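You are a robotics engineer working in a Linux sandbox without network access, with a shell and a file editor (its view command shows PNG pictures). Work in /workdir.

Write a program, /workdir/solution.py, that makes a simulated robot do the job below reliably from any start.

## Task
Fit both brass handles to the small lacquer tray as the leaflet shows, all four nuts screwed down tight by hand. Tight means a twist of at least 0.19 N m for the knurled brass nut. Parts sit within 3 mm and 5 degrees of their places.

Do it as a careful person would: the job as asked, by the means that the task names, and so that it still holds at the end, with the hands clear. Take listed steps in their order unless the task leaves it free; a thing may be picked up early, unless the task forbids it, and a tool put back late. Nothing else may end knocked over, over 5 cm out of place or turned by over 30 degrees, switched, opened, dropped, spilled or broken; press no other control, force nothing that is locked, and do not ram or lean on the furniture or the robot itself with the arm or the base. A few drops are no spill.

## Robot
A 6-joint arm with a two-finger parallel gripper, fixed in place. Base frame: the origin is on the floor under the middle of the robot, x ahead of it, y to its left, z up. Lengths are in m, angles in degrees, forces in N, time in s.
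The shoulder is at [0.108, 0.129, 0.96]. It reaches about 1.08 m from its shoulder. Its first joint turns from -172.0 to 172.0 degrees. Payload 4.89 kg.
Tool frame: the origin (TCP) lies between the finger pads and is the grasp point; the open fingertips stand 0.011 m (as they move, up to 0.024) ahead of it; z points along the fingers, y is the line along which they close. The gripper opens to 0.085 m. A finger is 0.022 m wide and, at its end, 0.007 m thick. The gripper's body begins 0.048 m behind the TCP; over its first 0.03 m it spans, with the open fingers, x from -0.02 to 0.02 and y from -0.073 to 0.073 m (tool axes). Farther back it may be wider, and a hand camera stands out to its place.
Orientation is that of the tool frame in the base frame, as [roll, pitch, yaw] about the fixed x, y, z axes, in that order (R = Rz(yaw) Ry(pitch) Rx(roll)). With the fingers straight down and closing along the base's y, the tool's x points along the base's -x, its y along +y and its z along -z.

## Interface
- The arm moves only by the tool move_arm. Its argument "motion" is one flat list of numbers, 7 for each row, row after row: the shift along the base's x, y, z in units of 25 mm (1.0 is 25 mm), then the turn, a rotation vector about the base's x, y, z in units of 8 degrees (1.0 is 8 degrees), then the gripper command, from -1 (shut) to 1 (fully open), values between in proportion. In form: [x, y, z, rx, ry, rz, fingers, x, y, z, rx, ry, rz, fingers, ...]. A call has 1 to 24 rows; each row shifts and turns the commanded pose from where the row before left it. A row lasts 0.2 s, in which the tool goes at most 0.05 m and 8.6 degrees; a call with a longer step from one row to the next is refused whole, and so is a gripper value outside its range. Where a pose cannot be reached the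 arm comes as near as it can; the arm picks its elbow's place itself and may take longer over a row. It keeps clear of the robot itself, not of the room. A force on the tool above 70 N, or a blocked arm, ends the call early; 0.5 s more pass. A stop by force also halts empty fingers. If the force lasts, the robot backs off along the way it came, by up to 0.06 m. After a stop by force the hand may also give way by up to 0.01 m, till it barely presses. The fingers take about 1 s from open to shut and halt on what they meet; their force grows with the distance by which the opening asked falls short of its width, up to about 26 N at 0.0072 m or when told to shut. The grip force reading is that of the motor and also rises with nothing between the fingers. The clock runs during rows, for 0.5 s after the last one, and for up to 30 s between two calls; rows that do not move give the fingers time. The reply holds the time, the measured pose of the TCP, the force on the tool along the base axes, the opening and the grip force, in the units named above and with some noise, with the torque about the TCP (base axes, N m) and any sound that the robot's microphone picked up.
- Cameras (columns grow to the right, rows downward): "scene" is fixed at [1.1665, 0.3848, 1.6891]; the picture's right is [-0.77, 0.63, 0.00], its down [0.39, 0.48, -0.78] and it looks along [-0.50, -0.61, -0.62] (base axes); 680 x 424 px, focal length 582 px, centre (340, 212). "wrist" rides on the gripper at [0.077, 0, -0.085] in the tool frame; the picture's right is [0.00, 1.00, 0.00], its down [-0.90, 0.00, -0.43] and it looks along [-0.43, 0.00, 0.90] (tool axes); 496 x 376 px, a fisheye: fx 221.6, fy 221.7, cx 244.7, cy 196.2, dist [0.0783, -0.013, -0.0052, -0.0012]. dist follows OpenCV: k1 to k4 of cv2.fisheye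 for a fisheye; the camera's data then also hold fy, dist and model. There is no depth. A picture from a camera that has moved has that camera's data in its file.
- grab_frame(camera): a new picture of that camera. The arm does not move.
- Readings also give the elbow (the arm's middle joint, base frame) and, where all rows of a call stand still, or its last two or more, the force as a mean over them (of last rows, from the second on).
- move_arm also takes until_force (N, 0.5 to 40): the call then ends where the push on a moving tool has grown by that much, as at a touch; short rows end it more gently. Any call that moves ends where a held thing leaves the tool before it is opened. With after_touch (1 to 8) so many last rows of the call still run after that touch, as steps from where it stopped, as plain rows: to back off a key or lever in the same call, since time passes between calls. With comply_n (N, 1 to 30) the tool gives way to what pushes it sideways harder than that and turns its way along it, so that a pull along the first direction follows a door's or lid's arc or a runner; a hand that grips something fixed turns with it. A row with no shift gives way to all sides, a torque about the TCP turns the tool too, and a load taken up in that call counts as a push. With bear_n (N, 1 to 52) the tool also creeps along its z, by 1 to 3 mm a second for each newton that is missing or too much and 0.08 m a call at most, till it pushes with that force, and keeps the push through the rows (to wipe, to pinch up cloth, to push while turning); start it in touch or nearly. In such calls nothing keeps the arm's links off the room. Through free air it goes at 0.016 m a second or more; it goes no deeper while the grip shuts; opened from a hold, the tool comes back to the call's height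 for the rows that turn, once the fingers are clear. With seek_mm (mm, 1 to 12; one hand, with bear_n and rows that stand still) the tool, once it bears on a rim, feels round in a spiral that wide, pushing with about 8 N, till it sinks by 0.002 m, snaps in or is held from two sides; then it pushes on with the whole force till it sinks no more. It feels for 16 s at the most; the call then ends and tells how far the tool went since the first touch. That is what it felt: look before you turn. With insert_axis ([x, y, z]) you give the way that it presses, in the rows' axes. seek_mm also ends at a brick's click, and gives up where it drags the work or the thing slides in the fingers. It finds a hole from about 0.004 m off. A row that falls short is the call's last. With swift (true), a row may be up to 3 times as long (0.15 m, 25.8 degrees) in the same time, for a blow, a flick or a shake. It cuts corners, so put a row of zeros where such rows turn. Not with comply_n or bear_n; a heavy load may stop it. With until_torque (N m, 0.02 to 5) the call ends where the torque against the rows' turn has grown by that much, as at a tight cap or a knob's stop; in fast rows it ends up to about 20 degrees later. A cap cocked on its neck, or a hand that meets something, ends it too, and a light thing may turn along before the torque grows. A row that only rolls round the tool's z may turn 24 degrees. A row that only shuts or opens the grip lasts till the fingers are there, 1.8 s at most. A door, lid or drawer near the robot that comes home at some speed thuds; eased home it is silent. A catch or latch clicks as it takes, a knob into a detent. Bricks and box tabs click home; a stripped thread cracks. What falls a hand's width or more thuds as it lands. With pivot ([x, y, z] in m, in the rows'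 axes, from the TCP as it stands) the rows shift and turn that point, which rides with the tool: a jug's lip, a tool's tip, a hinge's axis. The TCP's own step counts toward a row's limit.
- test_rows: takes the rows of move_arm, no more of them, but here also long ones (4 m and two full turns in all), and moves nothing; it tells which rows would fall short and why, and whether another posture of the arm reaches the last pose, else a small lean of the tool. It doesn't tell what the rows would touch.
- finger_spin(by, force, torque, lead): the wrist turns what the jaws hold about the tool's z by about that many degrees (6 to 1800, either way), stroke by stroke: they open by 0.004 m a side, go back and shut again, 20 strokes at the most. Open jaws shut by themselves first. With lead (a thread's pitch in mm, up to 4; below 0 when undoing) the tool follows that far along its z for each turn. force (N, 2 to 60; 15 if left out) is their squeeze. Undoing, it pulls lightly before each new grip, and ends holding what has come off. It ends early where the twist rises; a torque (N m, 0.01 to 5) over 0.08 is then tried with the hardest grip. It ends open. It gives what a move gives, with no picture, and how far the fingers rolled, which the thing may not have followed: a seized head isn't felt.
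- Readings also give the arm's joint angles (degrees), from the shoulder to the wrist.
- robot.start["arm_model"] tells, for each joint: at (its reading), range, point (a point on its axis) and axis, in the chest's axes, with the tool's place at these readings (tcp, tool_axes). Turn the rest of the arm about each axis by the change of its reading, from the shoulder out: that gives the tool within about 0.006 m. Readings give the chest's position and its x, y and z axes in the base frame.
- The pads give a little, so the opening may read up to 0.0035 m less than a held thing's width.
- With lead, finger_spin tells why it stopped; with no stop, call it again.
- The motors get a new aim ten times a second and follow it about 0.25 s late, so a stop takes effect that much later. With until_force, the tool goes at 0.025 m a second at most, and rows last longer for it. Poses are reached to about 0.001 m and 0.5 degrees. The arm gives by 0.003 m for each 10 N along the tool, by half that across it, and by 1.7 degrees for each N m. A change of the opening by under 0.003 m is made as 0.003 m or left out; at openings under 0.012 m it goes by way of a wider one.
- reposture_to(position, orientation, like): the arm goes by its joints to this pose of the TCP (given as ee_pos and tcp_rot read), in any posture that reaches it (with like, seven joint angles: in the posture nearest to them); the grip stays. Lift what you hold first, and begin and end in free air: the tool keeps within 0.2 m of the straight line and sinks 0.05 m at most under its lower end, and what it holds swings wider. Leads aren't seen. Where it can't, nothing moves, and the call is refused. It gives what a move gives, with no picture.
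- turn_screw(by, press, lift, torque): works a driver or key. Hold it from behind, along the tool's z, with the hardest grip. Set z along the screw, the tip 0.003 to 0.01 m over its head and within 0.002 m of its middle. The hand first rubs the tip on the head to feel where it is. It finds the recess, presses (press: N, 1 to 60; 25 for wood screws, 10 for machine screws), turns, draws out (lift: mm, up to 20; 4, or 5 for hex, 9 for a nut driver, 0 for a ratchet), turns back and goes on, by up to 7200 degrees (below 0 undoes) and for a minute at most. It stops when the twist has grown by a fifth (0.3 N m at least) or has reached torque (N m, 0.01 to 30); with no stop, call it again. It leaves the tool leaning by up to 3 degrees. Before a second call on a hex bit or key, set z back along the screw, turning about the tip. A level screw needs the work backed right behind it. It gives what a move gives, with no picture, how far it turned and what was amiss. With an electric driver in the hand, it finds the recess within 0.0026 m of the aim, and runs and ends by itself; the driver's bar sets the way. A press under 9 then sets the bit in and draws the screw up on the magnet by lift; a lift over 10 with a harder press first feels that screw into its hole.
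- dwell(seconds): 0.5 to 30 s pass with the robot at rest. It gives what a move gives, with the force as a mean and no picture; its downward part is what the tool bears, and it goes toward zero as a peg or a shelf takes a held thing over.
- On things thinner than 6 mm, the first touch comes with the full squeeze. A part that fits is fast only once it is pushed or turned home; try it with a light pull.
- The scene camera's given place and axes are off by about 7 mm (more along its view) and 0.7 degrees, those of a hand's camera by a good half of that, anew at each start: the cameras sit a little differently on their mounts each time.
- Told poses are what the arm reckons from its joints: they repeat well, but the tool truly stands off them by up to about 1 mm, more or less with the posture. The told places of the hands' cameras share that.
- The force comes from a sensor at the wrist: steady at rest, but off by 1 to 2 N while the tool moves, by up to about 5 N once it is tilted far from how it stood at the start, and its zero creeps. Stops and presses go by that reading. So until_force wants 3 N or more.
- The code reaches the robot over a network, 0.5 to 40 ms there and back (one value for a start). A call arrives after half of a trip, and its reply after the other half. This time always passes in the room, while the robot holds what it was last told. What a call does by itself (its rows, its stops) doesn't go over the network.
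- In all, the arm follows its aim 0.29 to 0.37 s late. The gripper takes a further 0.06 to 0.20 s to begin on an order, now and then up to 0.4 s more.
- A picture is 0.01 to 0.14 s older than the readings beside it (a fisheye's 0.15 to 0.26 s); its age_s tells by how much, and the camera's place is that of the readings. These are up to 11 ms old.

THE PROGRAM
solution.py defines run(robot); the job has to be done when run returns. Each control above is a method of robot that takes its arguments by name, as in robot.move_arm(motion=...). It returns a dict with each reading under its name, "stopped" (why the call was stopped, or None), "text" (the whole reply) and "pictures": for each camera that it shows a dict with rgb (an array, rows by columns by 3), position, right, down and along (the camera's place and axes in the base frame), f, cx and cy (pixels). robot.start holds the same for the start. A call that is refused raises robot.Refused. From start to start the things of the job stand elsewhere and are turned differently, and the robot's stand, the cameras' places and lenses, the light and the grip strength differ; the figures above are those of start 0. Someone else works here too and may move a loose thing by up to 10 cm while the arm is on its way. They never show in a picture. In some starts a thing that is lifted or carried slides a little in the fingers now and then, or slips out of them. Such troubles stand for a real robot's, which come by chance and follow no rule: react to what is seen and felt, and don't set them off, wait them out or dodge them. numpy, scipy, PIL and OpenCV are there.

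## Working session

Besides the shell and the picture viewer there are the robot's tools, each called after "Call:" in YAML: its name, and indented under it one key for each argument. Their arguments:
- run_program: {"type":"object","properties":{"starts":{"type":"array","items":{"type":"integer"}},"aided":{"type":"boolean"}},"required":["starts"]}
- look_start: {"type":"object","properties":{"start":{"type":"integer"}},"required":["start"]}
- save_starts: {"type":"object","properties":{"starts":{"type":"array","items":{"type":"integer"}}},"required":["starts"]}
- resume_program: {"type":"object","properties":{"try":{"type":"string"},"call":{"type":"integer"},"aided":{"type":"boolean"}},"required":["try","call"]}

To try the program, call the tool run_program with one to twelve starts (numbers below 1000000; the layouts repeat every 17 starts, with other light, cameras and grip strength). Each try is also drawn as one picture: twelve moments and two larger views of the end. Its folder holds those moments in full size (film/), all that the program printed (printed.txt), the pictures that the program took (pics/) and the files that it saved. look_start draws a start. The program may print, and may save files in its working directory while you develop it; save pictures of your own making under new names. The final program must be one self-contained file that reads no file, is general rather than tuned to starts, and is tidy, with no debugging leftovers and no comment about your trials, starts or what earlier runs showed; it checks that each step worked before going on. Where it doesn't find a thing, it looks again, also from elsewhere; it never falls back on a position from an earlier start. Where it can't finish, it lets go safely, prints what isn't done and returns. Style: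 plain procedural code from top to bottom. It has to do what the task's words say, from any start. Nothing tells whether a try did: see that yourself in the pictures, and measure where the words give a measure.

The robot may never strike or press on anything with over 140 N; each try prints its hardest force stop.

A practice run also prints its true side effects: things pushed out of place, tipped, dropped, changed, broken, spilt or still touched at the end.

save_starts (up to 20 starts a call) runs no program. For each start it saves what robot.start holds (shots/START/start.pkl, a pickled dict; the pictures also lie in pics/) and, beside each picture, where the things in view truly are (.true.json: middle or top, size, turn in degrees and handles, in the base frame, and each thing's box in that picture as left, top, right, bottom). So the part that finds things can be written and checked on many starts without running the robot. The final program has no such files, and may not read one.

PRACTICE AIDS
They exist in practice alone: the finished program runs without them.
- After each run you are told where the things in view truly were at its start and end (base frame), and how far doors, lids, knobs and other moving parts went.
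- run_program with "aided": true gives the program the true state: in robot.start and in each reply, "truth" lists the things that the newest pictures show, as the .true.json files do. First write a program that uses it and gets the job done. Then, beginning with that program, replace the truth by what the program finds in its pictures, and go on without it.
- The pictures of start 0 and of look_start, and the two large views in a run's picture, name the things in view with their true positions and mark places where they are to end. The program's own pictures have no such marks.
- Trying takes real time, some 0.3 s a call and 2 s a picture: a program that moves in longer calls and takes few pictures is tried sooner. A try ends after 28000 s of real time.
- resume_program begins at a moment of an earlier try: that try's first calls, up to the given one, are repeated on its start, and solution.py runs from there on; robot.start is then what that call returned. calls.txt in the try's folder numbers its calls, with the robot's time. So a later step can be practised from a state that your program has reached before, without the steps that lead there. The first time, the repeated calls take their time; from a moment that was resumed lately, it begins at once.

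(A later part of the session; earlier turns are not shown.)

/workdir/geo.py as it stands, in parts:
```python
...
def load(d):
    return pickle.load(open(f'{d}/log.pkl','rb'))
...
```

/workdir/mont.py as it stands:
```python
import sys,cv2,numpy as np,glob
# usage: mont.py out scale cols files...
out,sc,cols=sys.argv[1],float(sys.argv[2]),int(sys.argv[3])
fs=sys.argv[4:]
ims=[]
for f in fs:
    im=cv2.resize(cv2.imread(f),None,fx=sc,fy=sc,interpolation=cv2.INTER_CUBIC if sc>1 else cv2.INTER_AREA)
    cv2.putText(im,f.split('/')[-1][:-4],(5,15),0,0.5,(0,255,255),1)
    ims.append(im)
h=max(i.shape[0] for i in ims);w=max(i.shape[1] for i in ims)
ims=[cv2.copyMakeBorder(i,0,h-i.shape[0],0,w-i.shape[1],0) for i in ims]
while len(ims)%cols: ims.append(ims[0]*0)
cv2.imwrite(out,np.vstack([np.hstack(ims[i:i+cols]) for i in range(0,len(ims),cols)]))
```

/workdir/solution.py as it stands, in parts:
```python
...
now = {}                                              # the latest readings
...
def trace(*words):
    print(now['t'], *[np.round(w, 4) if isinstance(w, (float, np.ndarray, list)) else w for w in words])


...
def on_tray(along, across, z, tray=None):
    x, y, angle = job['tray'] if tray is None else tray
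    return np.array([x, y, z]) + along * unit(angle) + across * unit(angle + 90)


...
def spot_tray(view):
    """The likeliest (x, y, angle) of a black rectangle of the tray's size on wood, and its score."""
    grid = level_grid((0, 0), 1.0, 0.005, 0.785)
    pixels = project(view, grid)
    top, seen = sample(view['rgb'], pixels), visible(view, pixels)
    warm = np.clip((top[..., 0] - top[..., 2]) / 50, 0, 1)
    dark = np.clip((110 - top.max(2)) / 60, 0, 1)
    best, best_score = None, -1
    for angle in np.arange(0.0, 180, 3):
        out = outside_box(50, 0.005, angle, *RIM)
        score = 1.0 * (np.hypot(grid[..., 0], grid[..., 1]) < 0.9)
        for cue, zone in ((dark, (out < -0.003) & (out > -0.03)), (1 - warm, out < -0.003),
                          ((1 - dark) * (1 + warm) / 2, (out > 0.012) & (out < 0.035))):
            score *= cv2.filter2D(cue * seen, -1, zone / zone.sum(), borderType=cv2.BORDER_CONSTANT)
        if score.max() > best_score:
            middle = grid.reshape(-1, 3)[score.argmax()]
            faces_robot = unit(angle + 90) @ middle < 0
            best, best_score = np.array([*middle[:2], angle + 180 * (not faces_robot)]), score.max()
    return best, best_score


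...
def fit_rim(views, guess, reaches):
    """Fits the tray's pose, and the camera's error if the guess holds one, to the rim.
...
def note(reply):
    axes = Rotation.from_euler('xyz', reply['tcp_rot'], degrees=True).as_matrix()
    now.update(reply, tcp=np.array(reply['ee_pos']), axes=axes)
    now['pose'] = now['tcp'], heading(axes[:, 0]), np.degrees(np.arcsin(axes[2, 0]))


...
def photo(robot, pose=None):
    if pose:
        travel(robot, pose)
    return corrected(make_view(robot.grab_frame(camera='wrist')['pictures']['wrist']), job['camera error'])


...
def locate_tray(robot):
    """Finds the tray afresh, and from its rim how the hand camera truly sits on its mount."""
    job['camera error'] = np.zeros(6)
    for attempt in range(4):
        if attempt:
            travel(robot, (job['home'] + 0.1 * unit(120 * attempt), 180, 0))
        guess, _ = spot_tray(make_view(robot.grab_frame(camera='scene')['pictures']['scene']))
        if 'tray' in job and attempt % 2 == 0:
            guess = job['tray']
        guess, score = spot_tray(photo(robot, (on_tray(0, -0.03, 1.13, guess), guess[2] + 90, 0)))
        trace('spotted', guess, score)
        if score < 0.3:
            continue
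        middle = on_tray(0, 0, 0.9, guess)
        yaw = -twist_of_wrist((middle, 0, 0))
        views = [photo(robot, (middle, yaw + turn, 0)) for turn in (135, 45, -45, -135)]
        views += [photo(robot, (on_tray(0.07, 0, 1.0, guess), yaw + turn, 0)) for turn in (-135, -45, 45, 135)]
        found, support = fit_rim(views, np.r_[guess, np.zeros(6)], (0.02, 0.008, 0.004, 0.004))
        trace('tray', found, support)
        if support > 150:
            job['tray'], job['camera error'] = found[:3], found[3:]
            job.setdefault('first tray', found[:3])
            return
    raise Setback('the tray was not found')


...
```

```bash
        travel(robot, at_height(pose, pose[0][2] + 0.006))
    else:
        start_nut(robot, corner, yaw, lean)
    tighten(robot, corner, yaw, lean, swing)


def free_hand(robot):
    """Sets down whatever is held and lifts the hand clear."""
    rise(robot)
    held = job['held']
    if held and held['kind'] == 'bar':
        set_down(robot, *held['from'])
    elif held:
        set_on_bench(robot, held['from'][2])
    grip(robot, OPEN)


def attempt(robot, step, place):
    """Does a step, tidying up and looking round anew after each setback; True if it got done."""
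    for count in range(6):
        try:
            if 'tray' not in job:
                locate_tray(robot)
                survey(robot, wide=False)
            elif count:
                free_hand(robot)
                check_tray(robot, (bench(), job['tray'][2] + 90, 0))
                survey(robot, wide=True)
            step(robot, place)
            return True
        except (Setback, robot.Refused) as reason:
            print('Setback:', reason)
    return False


def run(robot):
    note(robot.start)
    job.update(home=now['tcp'], column=np.array(robot.start['arm_model']['point'][0][:2]), width=OPEN,
               held=None, loose=[], fitted=[], tried=[], blocked=[], clutter=np.empty((0, 3)))
    corners = {'near left': (1, 1), 'far left': (1, -1), 'far right': (-1, -1), 'near right': (-1, 1)}
    steps = [(fit_post, corner, f'the {name} post') for name, corner in corners.items()]
    steps += [(fit_bar, (1, 0), 'the left bar'), (fit_bar, (-1, 0), 'the right bar')]
    steps += [(fit_nut, corner, f'the {name} nut') for name, corner in corners.items()]
    undone = []
    for step, place, name in steps:
        blocked = undone and not all(other.endswith('nut') for other in undone)
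        trace('STEP', name)
        if blocked or not attempt(robot, step, place):
            undone.append(name)
    try:
        free_hand(robot)
        rise(robot, 1.05)
    except (Setback, robot.Refused) as reason:
        print('Setback:', reason)
    print('Not done: ' + ', '.join(undone) if undone else 'Both handles are fitted and all four nuts are tight.')
E
cat > t6.py <<'E'
import solution as S, numpy as np, pickle, time, sys
from v3 import report, DS
from scipy.spatial.transform import Rotation as Rot
import collect
print(abs(S.hand(33,21)-collect.hand(33,21)).max())
S.now['t']=0
for d in DS:
    D=pickle.load(open(f'runs/{d}/log.pkl','rb')); L=D['log']; t0=time.time()
    g,sc=S.spot_tray(S.make_view(L[0]['pic']))
    U=S.heading(D['u'])
    x,n=S.fit_rim([S.make_view(l['pic']) for l in L if l['tag']=='cal'],np.r_[g,np.zeros(6)],(.02,.008,.004,.004)); old=np.load(f'tcal_{d}.npy')
    print(d,((g[:2]-D['c'][:2])*1e3).round(),round(S.wrap(g[2]-U)),round(sc,2),n,((x[:2]-old[:2])*1e3).round(1),((x[3:6]-old[3:6])*1e3).round(1),np.degrees(x[6:]-old[6:]).round(2),round(time.time()-t0,1))
    S.job.update({'tray':x[:3],'first tray':x[:3],'loose':[],'fitted':[]})
    V=[S.corrected(S.make_view(l['pic']),x[3:]) for l in L if l['tag']=='survey']; mid=S.on_tray(.365,0,0); t0=time.time()
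    S.prepare(V,mid,.325,[]); c=S.find_clutter(V,mid,.325); P=S.find_parts(V,mid,.325)
    for p in P: p.setdefault('ratio',0); p.setdefault('score',p['fill'])
    print('   ',report(P,[],D['truth']),len(c),round(time.time()-t0,1))
E
python t6.py
```

```text
0.0
017_start1 [-15.   6.] 5 0.43 258 [-0.  0.] [0.  0.3 0.1] [ 0.08 -0.    0.01] 2.7
     p2.6/2/.64/.00 p1.6/6/.39/.00 p2.4/1/.57/.00 p2.5/3/.36/.00 b0/1.39 b2/1.42 n0.9/8/.54/.00 n0.6/2/.71/.00 n0.9/16(23)/.63/.00 n1.0/6/.65/.00 rej [] 613 5.6
017_start12 [1. 3.] -2 0.46 287 [-0. -0.] [-0.   0.2  0.1] [ 0.06 -0.01  0.01] 1.8
     p0.9/1/.56/.00 p2.5/1/.55/.00 p2.7/0/.53/.00 p2.0/1/.65/.00 b1/1.46 b1/1.44 n1.0/20(22)/.63/.00 n1.7/18(25)/.74/.00 n1.3/2/.82/.00 n1.3/3/.79/.00 rej [] 731 5.0
018_start0 [4. 2.] 1 0.3 298 [0. 0.] [-0.1  0.3  0.1] [ 0.06 -0.    0.01] 1.8
     p1.5/1/.65/.00 p0.9/89(90)/.42/.00 p1.1/1/.56/.00 p1.1/1/.56/.00 b0/1.38 b2/1.37 n1.1/10(23)/.63/.00 n1.0/1/.76/.00 n0.5/14(24)/.70/.00 n0.5/11/.80/.00 rej [] 524 5.4
018_start2 [-5.  5.] 1 0.54 290 [0. 0.] [-0. -0. -0.] [-0.01 -0.    0.01] 2.5
     p0.7/0/.37/.00 p0.9/0/.60/.00 p1.0/0/.66/.00 p1.3/1/.66/.00 b1/1.39 b1/1.43 n1.3/2/.75/.00 n0.8/4/.85/.00 n0.4/5/.87/.00 n1.8/153(153)/.55/.00 rej [] 406 6.2
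018_start9 [5. 2.] 1 0.26 302 [0. 0.] [-0.   0.2  0. ] [ 0.05 -0.    0.03] 1.7
     p1.3/88(90)/.36/.00 p0.6/2/.36/.00 p0.3/2/.36/.00 p2.4/1/.62/.00 b1/1.25 b1/1.36 n0.3/6/.77/.00 n0.7/4/.78/.00 n0.3/1/.74/.00 n0.7/6/.67/.00 rej [] 622 5.6
018_start10 [4. 5.] 1 0.39 267 [-0.  0.] [0.1 0.3 0.1] [ 0.08 -0.03  0.04] 1.7
     p1.0/1/.74/.00 p2.6/1/.59/.00 p1.4/5/.67/.00 p0.9/2/.39/.00 b1/1.40 b1/1.45 n0.4/2/.73/.00 n1.6/161(153)/.69/.00 n1.7/2/.74/.00 n2.8/177(180)/.71/.00 rej [] 414 5.8
018_start14 [-2.  6.] 1 0.31 292 [0. 0.] [0.  0.2 0.1] [ 0.04 -0.01  0.02] 2.7
     p2.0/1/.63/.00 p1.0/0/.68/.00 p1.9/90(90)/.45/.00 p0.9/0/.73/.00 b0/1.46 b0/1.44 n1.7/34(25)/.66/.00 n1.3/1/.87/.00 n1.3/2/.84/.00 n1.1/81(86)/.71/.00 rej [] 520 7.0
018_start15 [-3. -5.] 2 0.21 257 [0. 0.] [-0.1  0.3  0.1] [0.06 0.   0.02] 1.7
     p1.2/3/.61/.00 p0.9/89(90)/.39/.00 p1.0/1/.60/.00 p0.9/0/.53/.00 b0/1.39 b0/1.43 n2.4/3/.69/.00 n1.6/2/.81/.00 n1.5/2/.80/.00 n0.3/24(23)/.69/.00 rej [] 447 5.5
```

```bash
cd /workdir && python - <<'E'
s=open('solution.py').read()
old=s[s.index("        guess, score = spot_tray(photo(robot, (on_tray(0, -0.03"):s.index("        middle = on_tray(0, 0, 0.9, guess)")]
new='''        view = photo(robot, (on_tray(0, -0.03, 1.13, guess), guess[2] + 90, 0))
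        found, support = fit_rim([view], np.r_[spot_tray(view), np.zeros(6)], (0.02, 0.008, 0.005))
        trace('spotted', guess, found, support)
        if support < 20:
            continue
        guess = found[:3]
'''
s=s.replace(old,new).replace("guess, _ = spot_tray(","guess = spot_tray(").replace("    return best, best_score\n","    return best\n").replace("on wood, and its score.","on wood.")
open('solution.py','w').write(s)
E
```

```text
(no output)
```

Call:
run_program:
  starts: [0]
  aided: true

```text
start 0: the program did not end by itself; ended at 21139 s after 11791 calls; force stops 1, the hardest at 82 N; side effects: handle post1 is still touched; picture: runs/020_start0/film.png
truly, at the start (base frame, m): small lacquer tray middle [0.326, -0.442, 0.809], turned -175.0 degrees; brass post middle [0.737, -0.47, 0.788], turned 90.0 degrees; brass post middle [0.737, -0.279, 0.768], turned 5.0 degrees; brass post middle [0.716, -0.389, 0.788], turned 35.0 degrees; brass post middle [0.701, -0.477, 0.788], turned 56.0 degrees; brass handle bar middle [0.655, -0.432, 0.783], turned 180.0 degrees; brass handle bar middle [0.601, -0.432, 0.783], turned 180.0 degrees; knurled brass nut middle [0.801, -0.303, 0.775], turned 25.0 degrees; knurled brass nut middle [0.768, -0.403, 0.78], turned 0.0 degrees; knurled brass nut middle [0.806, -0.471, 0.775], turned -157.0 degrees; knurled brass nut middle [0.768, -0.519, 0.78], turned 0.0 degrees
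truly, at the end (base frame, m): small lacquer tray middle [0.326, -0.442, 0.809], turned -175.0 degrees; brass post middle [0.295, -0.444, 0.826], turned 26.0 degrees; brass post middle [0.289, -0.445, 0.907], turned -84.0 degrees; brass post middle [0.296, -0.444, 0.786], turned -5.0 degrees; brass post middle [0.24, -0.372, 0.774], turned 39.0 degrees; brass handle bar middle [0.655, -0.432, 0.783], turned 180.0 degrees; brass handle bar middle [0.601, -0.432, 0.783], turned 180.0 degrees; knurled brass nut middle [0.801, -0.303, 0.775], turned 25.0 degrees; knurled brass nut middle [0.768, -0.403, 0.78], turned 0.0 degrees; knurled brass nut middle [0.806, -0.471, 0.775], turned -157.0 degrees; knurled brass nut middle [0.768, -0.519, 0.78], turned 0.0 degrees; tray leaflet middle [0.377, -0.696, 0.893], turned -180.0 degrees; right table drawer middle [0.0, -0.46, 0.65], slid to 0.0 (shut 0.0, open 0.33); teaspoon middle [-0.04, -0.64, 0.767], turned 80.0 degrees; handle parts board middle [0.685, -0.432, 0.77], turned 180.0 degrees
truly, parts that move: right table drawer slides from 0 (shut) to 330 (open) mm: 0 at the start, 0 to 0 on the way, 0 at the end; remote power key slides from 0 (shut) to 2 (open) mm: -0 at the start, -0 to -0 on the way, -0 at the end; remote louder key slides from 0 (shut) to 2 (open) mm: -0 at the start, -0 to -0 on the way, -0 at the end; remote quieter key slides from 0 (shut) to 2 (open) mm: -0 at the start, -0 to -0 on the way, -0 at the end; remote channel key slides from 0 (shut) to 2 (open) mm: -0 at the start, -0 to -0 on the way, -0 at the end; left table drawer slides from 0 (shut) to 330 (open) mm: 0 at the start, 0 to 0 on the way, 0 at the end; remote mute key slides from 0 (shut) to 2 (open) mm: -0 at the start, -0 to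 -0 on the way, -0 at the end
7] [ 3.2190e-01 -4.4330e-01  5.1711e+00 -0.0000e+00  8.0000e-04 -1.1000e-02
 -8.1000e-03 -1.2800e-02 -2.8000e-03] 71
20837.2 tray [ 3.2640e-01 -4.4140e-01  5.2021e+00  1.3000e-03  2.1000e-03 -8.8000e-03
  2.0000e-04 -6.1000e-03 -7.0000e-04] 297
20837.2   chose 5.6677 0 crowding 0.0
20845.8   rim [ 0.8205  0.0745 -0.0259] 0
20851.1 spotted [ 0.3264 -0.4414  5.2021] [ 3.2240e-01 -4.4290e-01  5.1623e+00 -0.0000e+00  8.0000e-04 -1.1100e-02
 -7.1000e-03 -1.1000e-02 -2.8000e-03] 71
20886.6 tray [ 3.2640e-01 -4.4150e-01  5.4002e+00  9.0000e-04  1.8000e-03 -8.8000e-03
 -1.2000e-03 -4.3000e-03 -3.6000e-03] 295
20886.6   chose 5.8659 0 crowding 0.0
20895.3   rim [-0.2233 -0.0209  0.013 ] 0
20900.6 spotted [ 0.3264 -0.4415  5.4002] [ 3.2490e-01 -4.4330e-01  5.2549e+00  0.0000e+00  8.0000e-04 -1.1200e-02
 -9.1000e-03 -6.4000e-03 -2.4000e-03] 71
20936.1 tray [ 3.2650e-01 -4.4140e-01  5.2481e+00  1.3000e-03  1.9000e-03 -8.8000e-03
 -5.0000e-04 -6.0000e-03 -1.0000e-03] 296
20936.1   chose 5.7138 0 crowding 0.0
20944.9   rim [ 0.037   0.0034 -0.0717] 0
20950.3 spotted [ 0.3265 -0.4414  5.2481] [ 3.2220e-01 -4.4410e-01  5.1216e+00 -0.0000e+00  8.0000e-04 -1.1000e-02
 -1.0200e-02 -1.1800e-02 -2.9000e-03] 71
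20985.8 tray [ 3.2650e-01 -4.4140e-01  5.1286e+00  1.0000e-03  1.7000e-03 -8.9000e-03
 -1.5000e-03 -5.5000e-03  1.3000e-03] 296
20985.8   chose 5.5943 0 crowding 0.0
20994.5   rim [-0.3593 -0.0323 -0.0026] 0
20999.5 spotted [ 0.3265 -0.4414  5.1286] [ 3.259e-01 -4.430e-01  5.238e+00  0.000e+00  8.000e-04 -1.130e-02
 -8.900e-03 -4.600e-03 -2.000e-03] 71
21034.0 tray [ 3.2630e-01 -4.4140e-01  5.2427e+00  1.0000e-03  2.4000e-03 -8.8000e-03
  9.0000e-04 -5.2000e-03 -6.0000e-04] 296
21034.0   chose 5.7084 0 crowding 0.0
21042.5   rim [-0.4786 -0.0436 -0.0212] 0
21047.2 spotted [ 0.3263 -0.4414  5.2427] [ 3.2200e-01 -4.4300e-01  5.1825e+00  0.0000e+00  8.0000e-04 -1.1400e-02
 -7.5000e-03 -1.2700e-02 -2.9000e-03] 71
21082.4 tray [ 3.2640e-01 -4.4140e-01  5.2136e+00  1.3000e-03  1.9000e-03 -8.9000e-03
 -7.0000e-04 -5.8000e-03 -4.0000e-04] 298
21082.4   chose 5.6793 0 crowding 0.0
21091.0   rim [-0.6324 -0.0577 -0.0072] 0
21095.5 spotted [ 0.3264 -0.4414  5.2136] [ 3.2500e-01 -4.4380e-01  5.2664e+00  0.0000e+00  8.0000e-04 -1.1100e-02
 -1.0000e-02 -6.3000e-03 -2.5000e-03] 71
21129.9 tray [ 3.2640e-01 -4.4150e-01  5.3107e+00  8.0000e-04  2.4000e-03 -8.8000e-03
  8.0000e-04 -4.4000e-03 -2.0000e-03] 297
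21129.9   chose 5.7763 0 crowding 0.0
21138.7   rim [-0.1604 -0.0145 -0.024 ] 0
```

```bash
cd /workdir && head -90 runs/020_start0/printed.txt | cut -c1-170; du -sh runs/020_start0; df -h . | tail -1
```

```text
0.0 STEP the near left post
5.3 spotted [ 0.34  -0.445  6.   ] [ 3.2270e-01 -4.4230e-01  5.2413e+00  0.0000e+00  8.0000e-04 -1.1100e-02
 -6.2000e-03 -1.0800e-02 -2.9000e-03] 71
40.2 tray [ 3.2640e-01 -4.4150e-01  5.4039e+00  9.0000e-04  2.1000e-03 -8.9000e-03
 -3.0000e-04 -4.3000e-03 -3.6000e-03] 296
61.1 found bar [ 0.6548 -0.4321  0.783 ] [0. 1. 0.] 1.3843
61.1 found bar [ 0.6028 -0.4321  0.783 ] [0. 1. 0.] 1.3689
61.1 found nut [ 0.7687 -0.5186  0.7797] [-0.08  0.11  0.99] 0.8046
61.1 found nut [ 0.7685 -0.4028  0.7793] [-0.02 -0.02  1.  ] 0.7766
61.1 found post [ 0.7164 -0.3888  0.7899] [-0.  0.  1.] 0.5746
61.1 found nut [ 0.8009 -0.3032  0.7738] [0.11 0.14 0.98] 0.6371
61.1 found post [ 0.7369 -0.2779  0.7681] [ 0.07 -1.    0.  ] 0.4295
61.1 found nut [ 0.8057 -0.4713  0.7744] [ 0.27 -0.03  0.96] 0.7122
61.1 found post [ 0.7375 -0.4697  0.7891] [-0.02  0.01  1.  ] 0.6441
61.1 found post [ 0.7016 -0.4766  0.7896] [0.   0.01 1.  ] 0.5556
61.1   chose 95.4039 0 crowding 0.0
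61.1   chose 50.4039 0 crowding 0.0
78.0 look post [ 0.7162 -0.3893  0.7889] [0.02 0.   1.  ] 0.4366 moved [-0.0002 -0.0005 -0.0011]
78.0   chose 133.5772 0 crowding 0.0
94.6   grip [-0.0003  0.0004  0.0005] 0.0176 25.6 [0.1 0.  0. ]
96.2   chose 95.4039 0 crowding 0.0
99.3   rim [0.0003 0.0005 0.0755] 53
105.7   set [-0.0001  0.0003  0.0008] [-0.2  0.3  0.8]
108.6   chose 50.4793 0 crowding 0.0
Setback: the post is no longer where it was
122.8   rim [-0.0002 -0.0001  0.0019] 33
160.2 found bar [ 0.6556 -0.4327  0.783 ] [0. 1. 0.] 1.3906
160.2 found bar [ 0.6016 -0.4327  0.783 ] [0. 1. 0.] 1.3775
160.2 found nut [ 0.7685 -0.5184  0.7801] [-0.08  0.11  0.99] 0.7731
160.2 found nut [ 0.7683 -0.4026  0.7793] [-0.03 -0.02  1.  ] 0.7689
160.2 found nut [ 0.8007 -0.3032  0.7743] [0.13 0.14 0.98] 0.6328
160.2 found post [ 0.7371 -0.2783  0.7688] [ 0.07 -1.    0.  ] 0.415
160.2 found nut [ 0.8057 -0.4712  0.7741] [ 0.23 -0.01  0.97] 0.7148
160.2 found post [ 0.7374 -0.4695  0.7895] [-0.01  0.01  1.  ] 0.625
160.2 found post [ 0.7017 -0.4766  0.7887] [-0.01  0.01  1.  ] 0.5708
160.2   chose 95.4812 0 crowding 0.0
160.2   chose 50.4812 0 crowding 0.0
191.8 look post [ 0.7371 -0.4699  0.7892] [-0. -0.  1.] 0.3376 moved [-0.0003 -0.0003 -0.0003]
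191.8   chose 150.3967 0 crowding 0.0
206.6   grip [-0.0002 -0.0001 -0.0001] 0.0168 26.1 [0.7 0.3 0.2]
208.2   chose 95.4812 0 crowding 0.0
211.3   rim [ 0.     -0.0003  0.001 ] 52
Setback: stopped in row 7: the held thing left the tool; the commanded pose is now the measured one
215.9   chose 95.4822 0 crowding 0.0
217.2   rim [ 0.0001  0.0001 -0.032 ] 54
221.5   set [ 0.0003 -0.0009  0.0272] [-0.1  0.9  3.2]
227.5   rim [ 0.0002 -0.      0.0187] 48
264.9 found bar [ 0.6556 -0.4327  0.783 ] [0. 1. 0.] 1.3972
264.9 found bar [ 0.6016 -0.4327  0.783 ] [0. 1. 0.] 1.3886
264.9 found nut [ 0.7685 -0.5191  0.7794] [-0.06  0.14  0.99] 0.8224
264.9 found nut [ 0.7685 -0.4029  0.7792] [-0.02 -0.02  1.  ] 0.7629
264.9 found nut [ 0.8007 -0.3032  0.7737] [0.1  0.13 0.99] 0.6368
264.9 found nut [ 0.8056 -0.4714  0.7744] [0.2  0.01 0.98] 0.7203
264.9 found post [ 0.7372 -0.2789  0.7696] [ 0.09 -0.99  0.07] 0.3623
264.9 found post [ 0.7016 -0.4767  0.7896] [-0.01  0.01  1.  ] 0.5668
264.9   chose 95.4689 0 crowding 0.0
264.9   chose 275.4689 0 crowding 0.0
293.4 look post [ 0.7017 -0.4763  0.7905] [-0. -0.  1.] 0.4215 moved [0.     0.0004 0.0009]
293.4   chose 132.2873 0 crowding 0.0
309.5   grip [0.0001 0.0002 0.0002] 0.0168 26.0 [ 0.3  0.2 -0.1]
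311.2   chose 95.4689 0 crowding 0.0
314.3   rim [-0.0001 -0.0003 -0.003 ] 53
Setback: stopped in row 6: the force on the tool passed its limit at 82 N (the readings are from after the stop); the commanded pose is now the measured one
318.4   chose 95.4659 0 crowding 0.0
319.7   rim [ 0.0001  0.0001 -0.0123] 53
324.2   set [-0.0002 -0.002   0.0352] [0.9 0.9 2.8]
330.6   rim [-0.0002  0.0002 -0.0576] 49
367.9 found bar [ 0.6556 -0.4327  0.783 ] [0. 1. 0.] 1.3955
367.9 found bar [ 0.6016 -0.4327  0.783 ] [0. 1. 0.] 1.3864
367.9 found nut [ 0.7682 -0.5185  0.7805] [0.1  0.01 0.99] 0.7569
367.9 found nut [ 0.7684 -0.4026  0.7793] [-0.02 -0.01  1.  ] 0.7811
367.9 found nut [ 0.8007 -0.3033  0.7745] [0.08 0.1  0.99] 0.6509
367.9 found nut [ 0.8057 -0.4713  0.7745] [ 0.2  -0.02  0.98] 0.716
367.9 found post [ 0.737  -0.2786  0.7687] [ 0.08 -1.    0.04] 0.4005
367.9   chose 95.3959 0 crowding 0.0
367.9   chose 50.3959 0 crowding 0.0
399.5 look post [ 0.7369 -0.2787  0.769 ] [ 0.09 -0.99  0.04] 0.4562 moved [-0.0002 -0.0001  0.0002]
399.5   chose 95.2427 0 crowding 0.0
411.1   touched 0.0001 [0.4 0.4 0.2]
414.2   grip [-0.0003  0.0001  0.003 ] 0.0164 25.8 [-0.1  0.8  0.3]
416.1   chose 5.8616 0 crowding 0.0
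419.6   rim [-1.1216 -0.1061  0.0118] 0
425.0 spotted [ 0.3266 -0.4413  5.3959] [ 3.2650e-01 -4.4120e-01  5.2815e+00 -0.0000e+00  8.0000e-04 -1.1200e-02
 -4.0000e-03 -3.0000e-03 -1.3000e-03] 71
460.2 tray [ 3.2640e-01 -4.4140e-01  5.2327e+00  1.2000e-03  1.9000e-03 -8.8000e-03
 -6.0000e-04 -5.6000e-03 -7.0000e-04] 296
460.2   chose 5.6984 0 crowding 0.0
469.0   rim [-1.7775 -0.1617 -0.0407] 0
473.9 spotted [ 0.3264 -0.4414  5.2327] [ 3.2480e-01 -4.4390e-01  5.2885e+00  0.0000e+00  8.0000e-04 -1.1100e-02
 -1.0200e-02 -6.4000e-03 -2.5000e-03] 71
1.4G	runs/020_start0
/dev/vda        252G  3.4G   78G   5% /
```

```bash
cd /workdir
grep -n "grab" runs/020_start0/calls.txt | sed -n '18,32p'; ls runs/020_start0/pics/*.png | sort -t/ -k4 -n | sed -n '22,30p'; ls -l --time-style=full-iso runs/020_start0/pics/{000,1000,2000}*.png runs/020_start0/pics/0[0-9]5*.png 2>/dev/null | head
```

```text
48:48 61.1 s grab_frame
53:53 72.0 s grab_frame
56:56 75.3 s grab_frame
59:59 78.0 s grab_frame
72:72 99.3 s grab_frame
81:81 112.3 s grab_frame
84:84 115.8 s grab_frame
87:87 118.7 s grab_frame
90:90 122.8 s grab_frame
93:93 125.7 s grab_frame
96:96 127.4 s grab_frame
99:99 129.0 s grab_frame
102:102 134.3 s grab_frame
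105:105 136.0 s grab_frame
108:108 137.7 s grab_frame
runs/020_start0/pics/067_wrist.png
runs/020_start0/pics/070_wrist.png
runs/020_start0/pics/087_wrist.png
runs/020_start0/pics/098_wrist.png
runs/020_start0/pics/101_wrist.png
runs/020_start0/pics/105_wrist.png
runs/020_start0/pics/108_wrist.png
runs/020_start0/pics/112_wrist.png
runs/020_start0/pics/115_wrist.png
-rw-r--r-- 1 agent agent 496736 1970-01-01 00:00:00.000000000 +0000 runs/020_start0/pics/000_scene.png
-rw-r--r-- 1 agent agent 263140 1970-01-01 00:00:00.000000000 +0000 runs/020_start0/pics/000_wrist.png
-rw-r--r-- 1 agent agent 272670 1970-01-01 00:00:00.000000000 +0000 runs/020_start0/pics/015_wrist.png
-rw-r--r-- 1 agent agent 281539 1970-01-01 00:00:00.000000000 +0000 runs/020_start0/pics/10000_wrist.png
-rw-r--r-- 1 agent agent 273890 1970-01-01 00:00:00.000000000 +0000 runs/020_start0/pics/10004_wrist.png
-rw-r--r-- 1 agent agent 499064 1970-01-01 00:00:00.000000000 +0000 runs/020_start0/pics/10005_scene.png
-rw-r--r-- 1 agent agent 271684 1970-01-01 00:00:00.000000000 +0000 runs/020_start0/pics/10007_wrist.png
-rw-r--r-- 1 agent agent 276119 1970-01-01 00:00:00.000000000 +0000 runs/020_start0/pics/2000_wrist.png
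```

```bash
cd /workdir/runs/020_start0/pics && for f in *; do n=${f%%_*}; [ $((10#$n)) -gt 700 ] && rm $f; done; cd /workdir; python mont.py m0.png 1 3 runs/020_start0/pics/{087,098,101,105,108,112}_wrist.png; cat runs/020_start0/pics/098_wrist.json
```

```text
{"position": [0.229, -0.4167, 0.9839], "right": [0.7685, -0.6399, -0.0007], "down": [-0.5769, -0.6932, 0.432], "along": [-0.2769, -0.3316, -0.9018], "f": 221.6, "cx": 244.7, "cy": 196.2, "fy": 221.7, "dist": [0.0783, -0.013, -0.0052, -0.0012], "model": "fisheye", "age_s": 0.196}
```

View /workdir/m0.png

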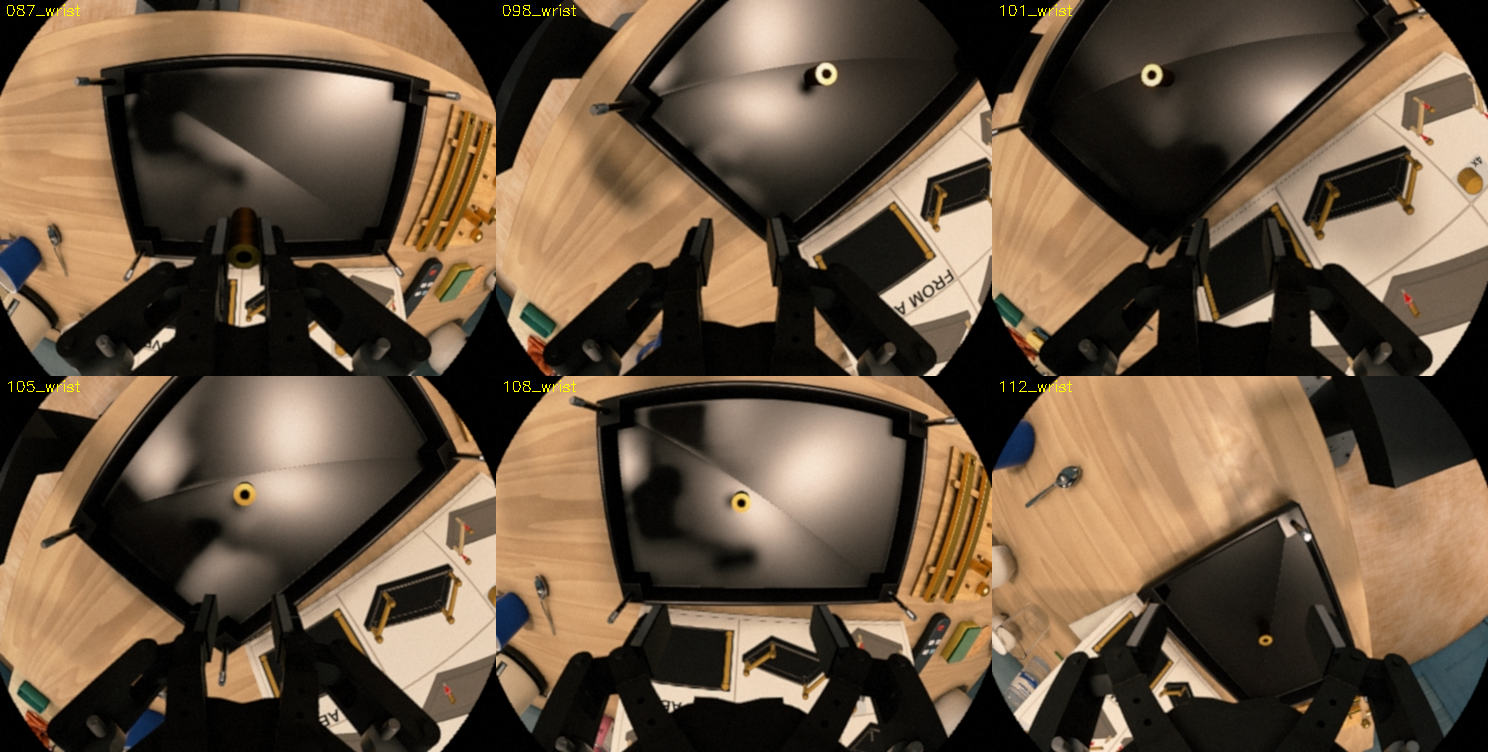

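```bash
cd /workdir && cat > dv.py <<'E'
import json,glob,numpy as np,cv2,importlib
import solution as S
S.now['t']=0
def pic(path):
    j=json.load(open(path.replace('.png','.json'))); j['rgb']=cv2.imread(path)[...,::-1].copy(); j['dist']=np.array(j['dist']); return j
E
cat > t7.py <<'E'
from dv import *
fs=[('020_start0/pics/098',(330,74)),('020_start0/pics/101',(160,75)),('020_start0/pics/112',(274,262)),('016_start4/pics/028',(249,190)),('016_start4/pics/050',(245,188)),('016_start4/pics/084',(243,187))]
rows=[]
for f,(x,y) in fs:
    im=pic(f'runs/{f}_wrist.png')['rgb'].astype(np.float32); b=cv2.GaussianBlur(im,(0,0),.7)+10; r,g,bl=np.log(b).transpose(2,0,1)
    c=lambda a:cv2.resize(a[y-35:y+35,x-35:x+35],None,fx=3,fy=3,interpolation=cv2.INTER_NEAREST)
    grey=lambda a:np.repeat(np.clip(a,0,1)[...,None]*255,3,2)
    rows.append(np.vstack([c((im/255)**.5*255),c(grey((r-bl)/1.)),c(grey((g-bl)/.6))]))
cv2.imwrite('m0.png',np.hstack(rows)[...,::-1])
E
python t7.py
```

```text
[ WARN:0@0.554] global loadsave.cpp:1063 imwrite_ Unsupported depth image for selected encoder is fallbacked to CV_8U.
```

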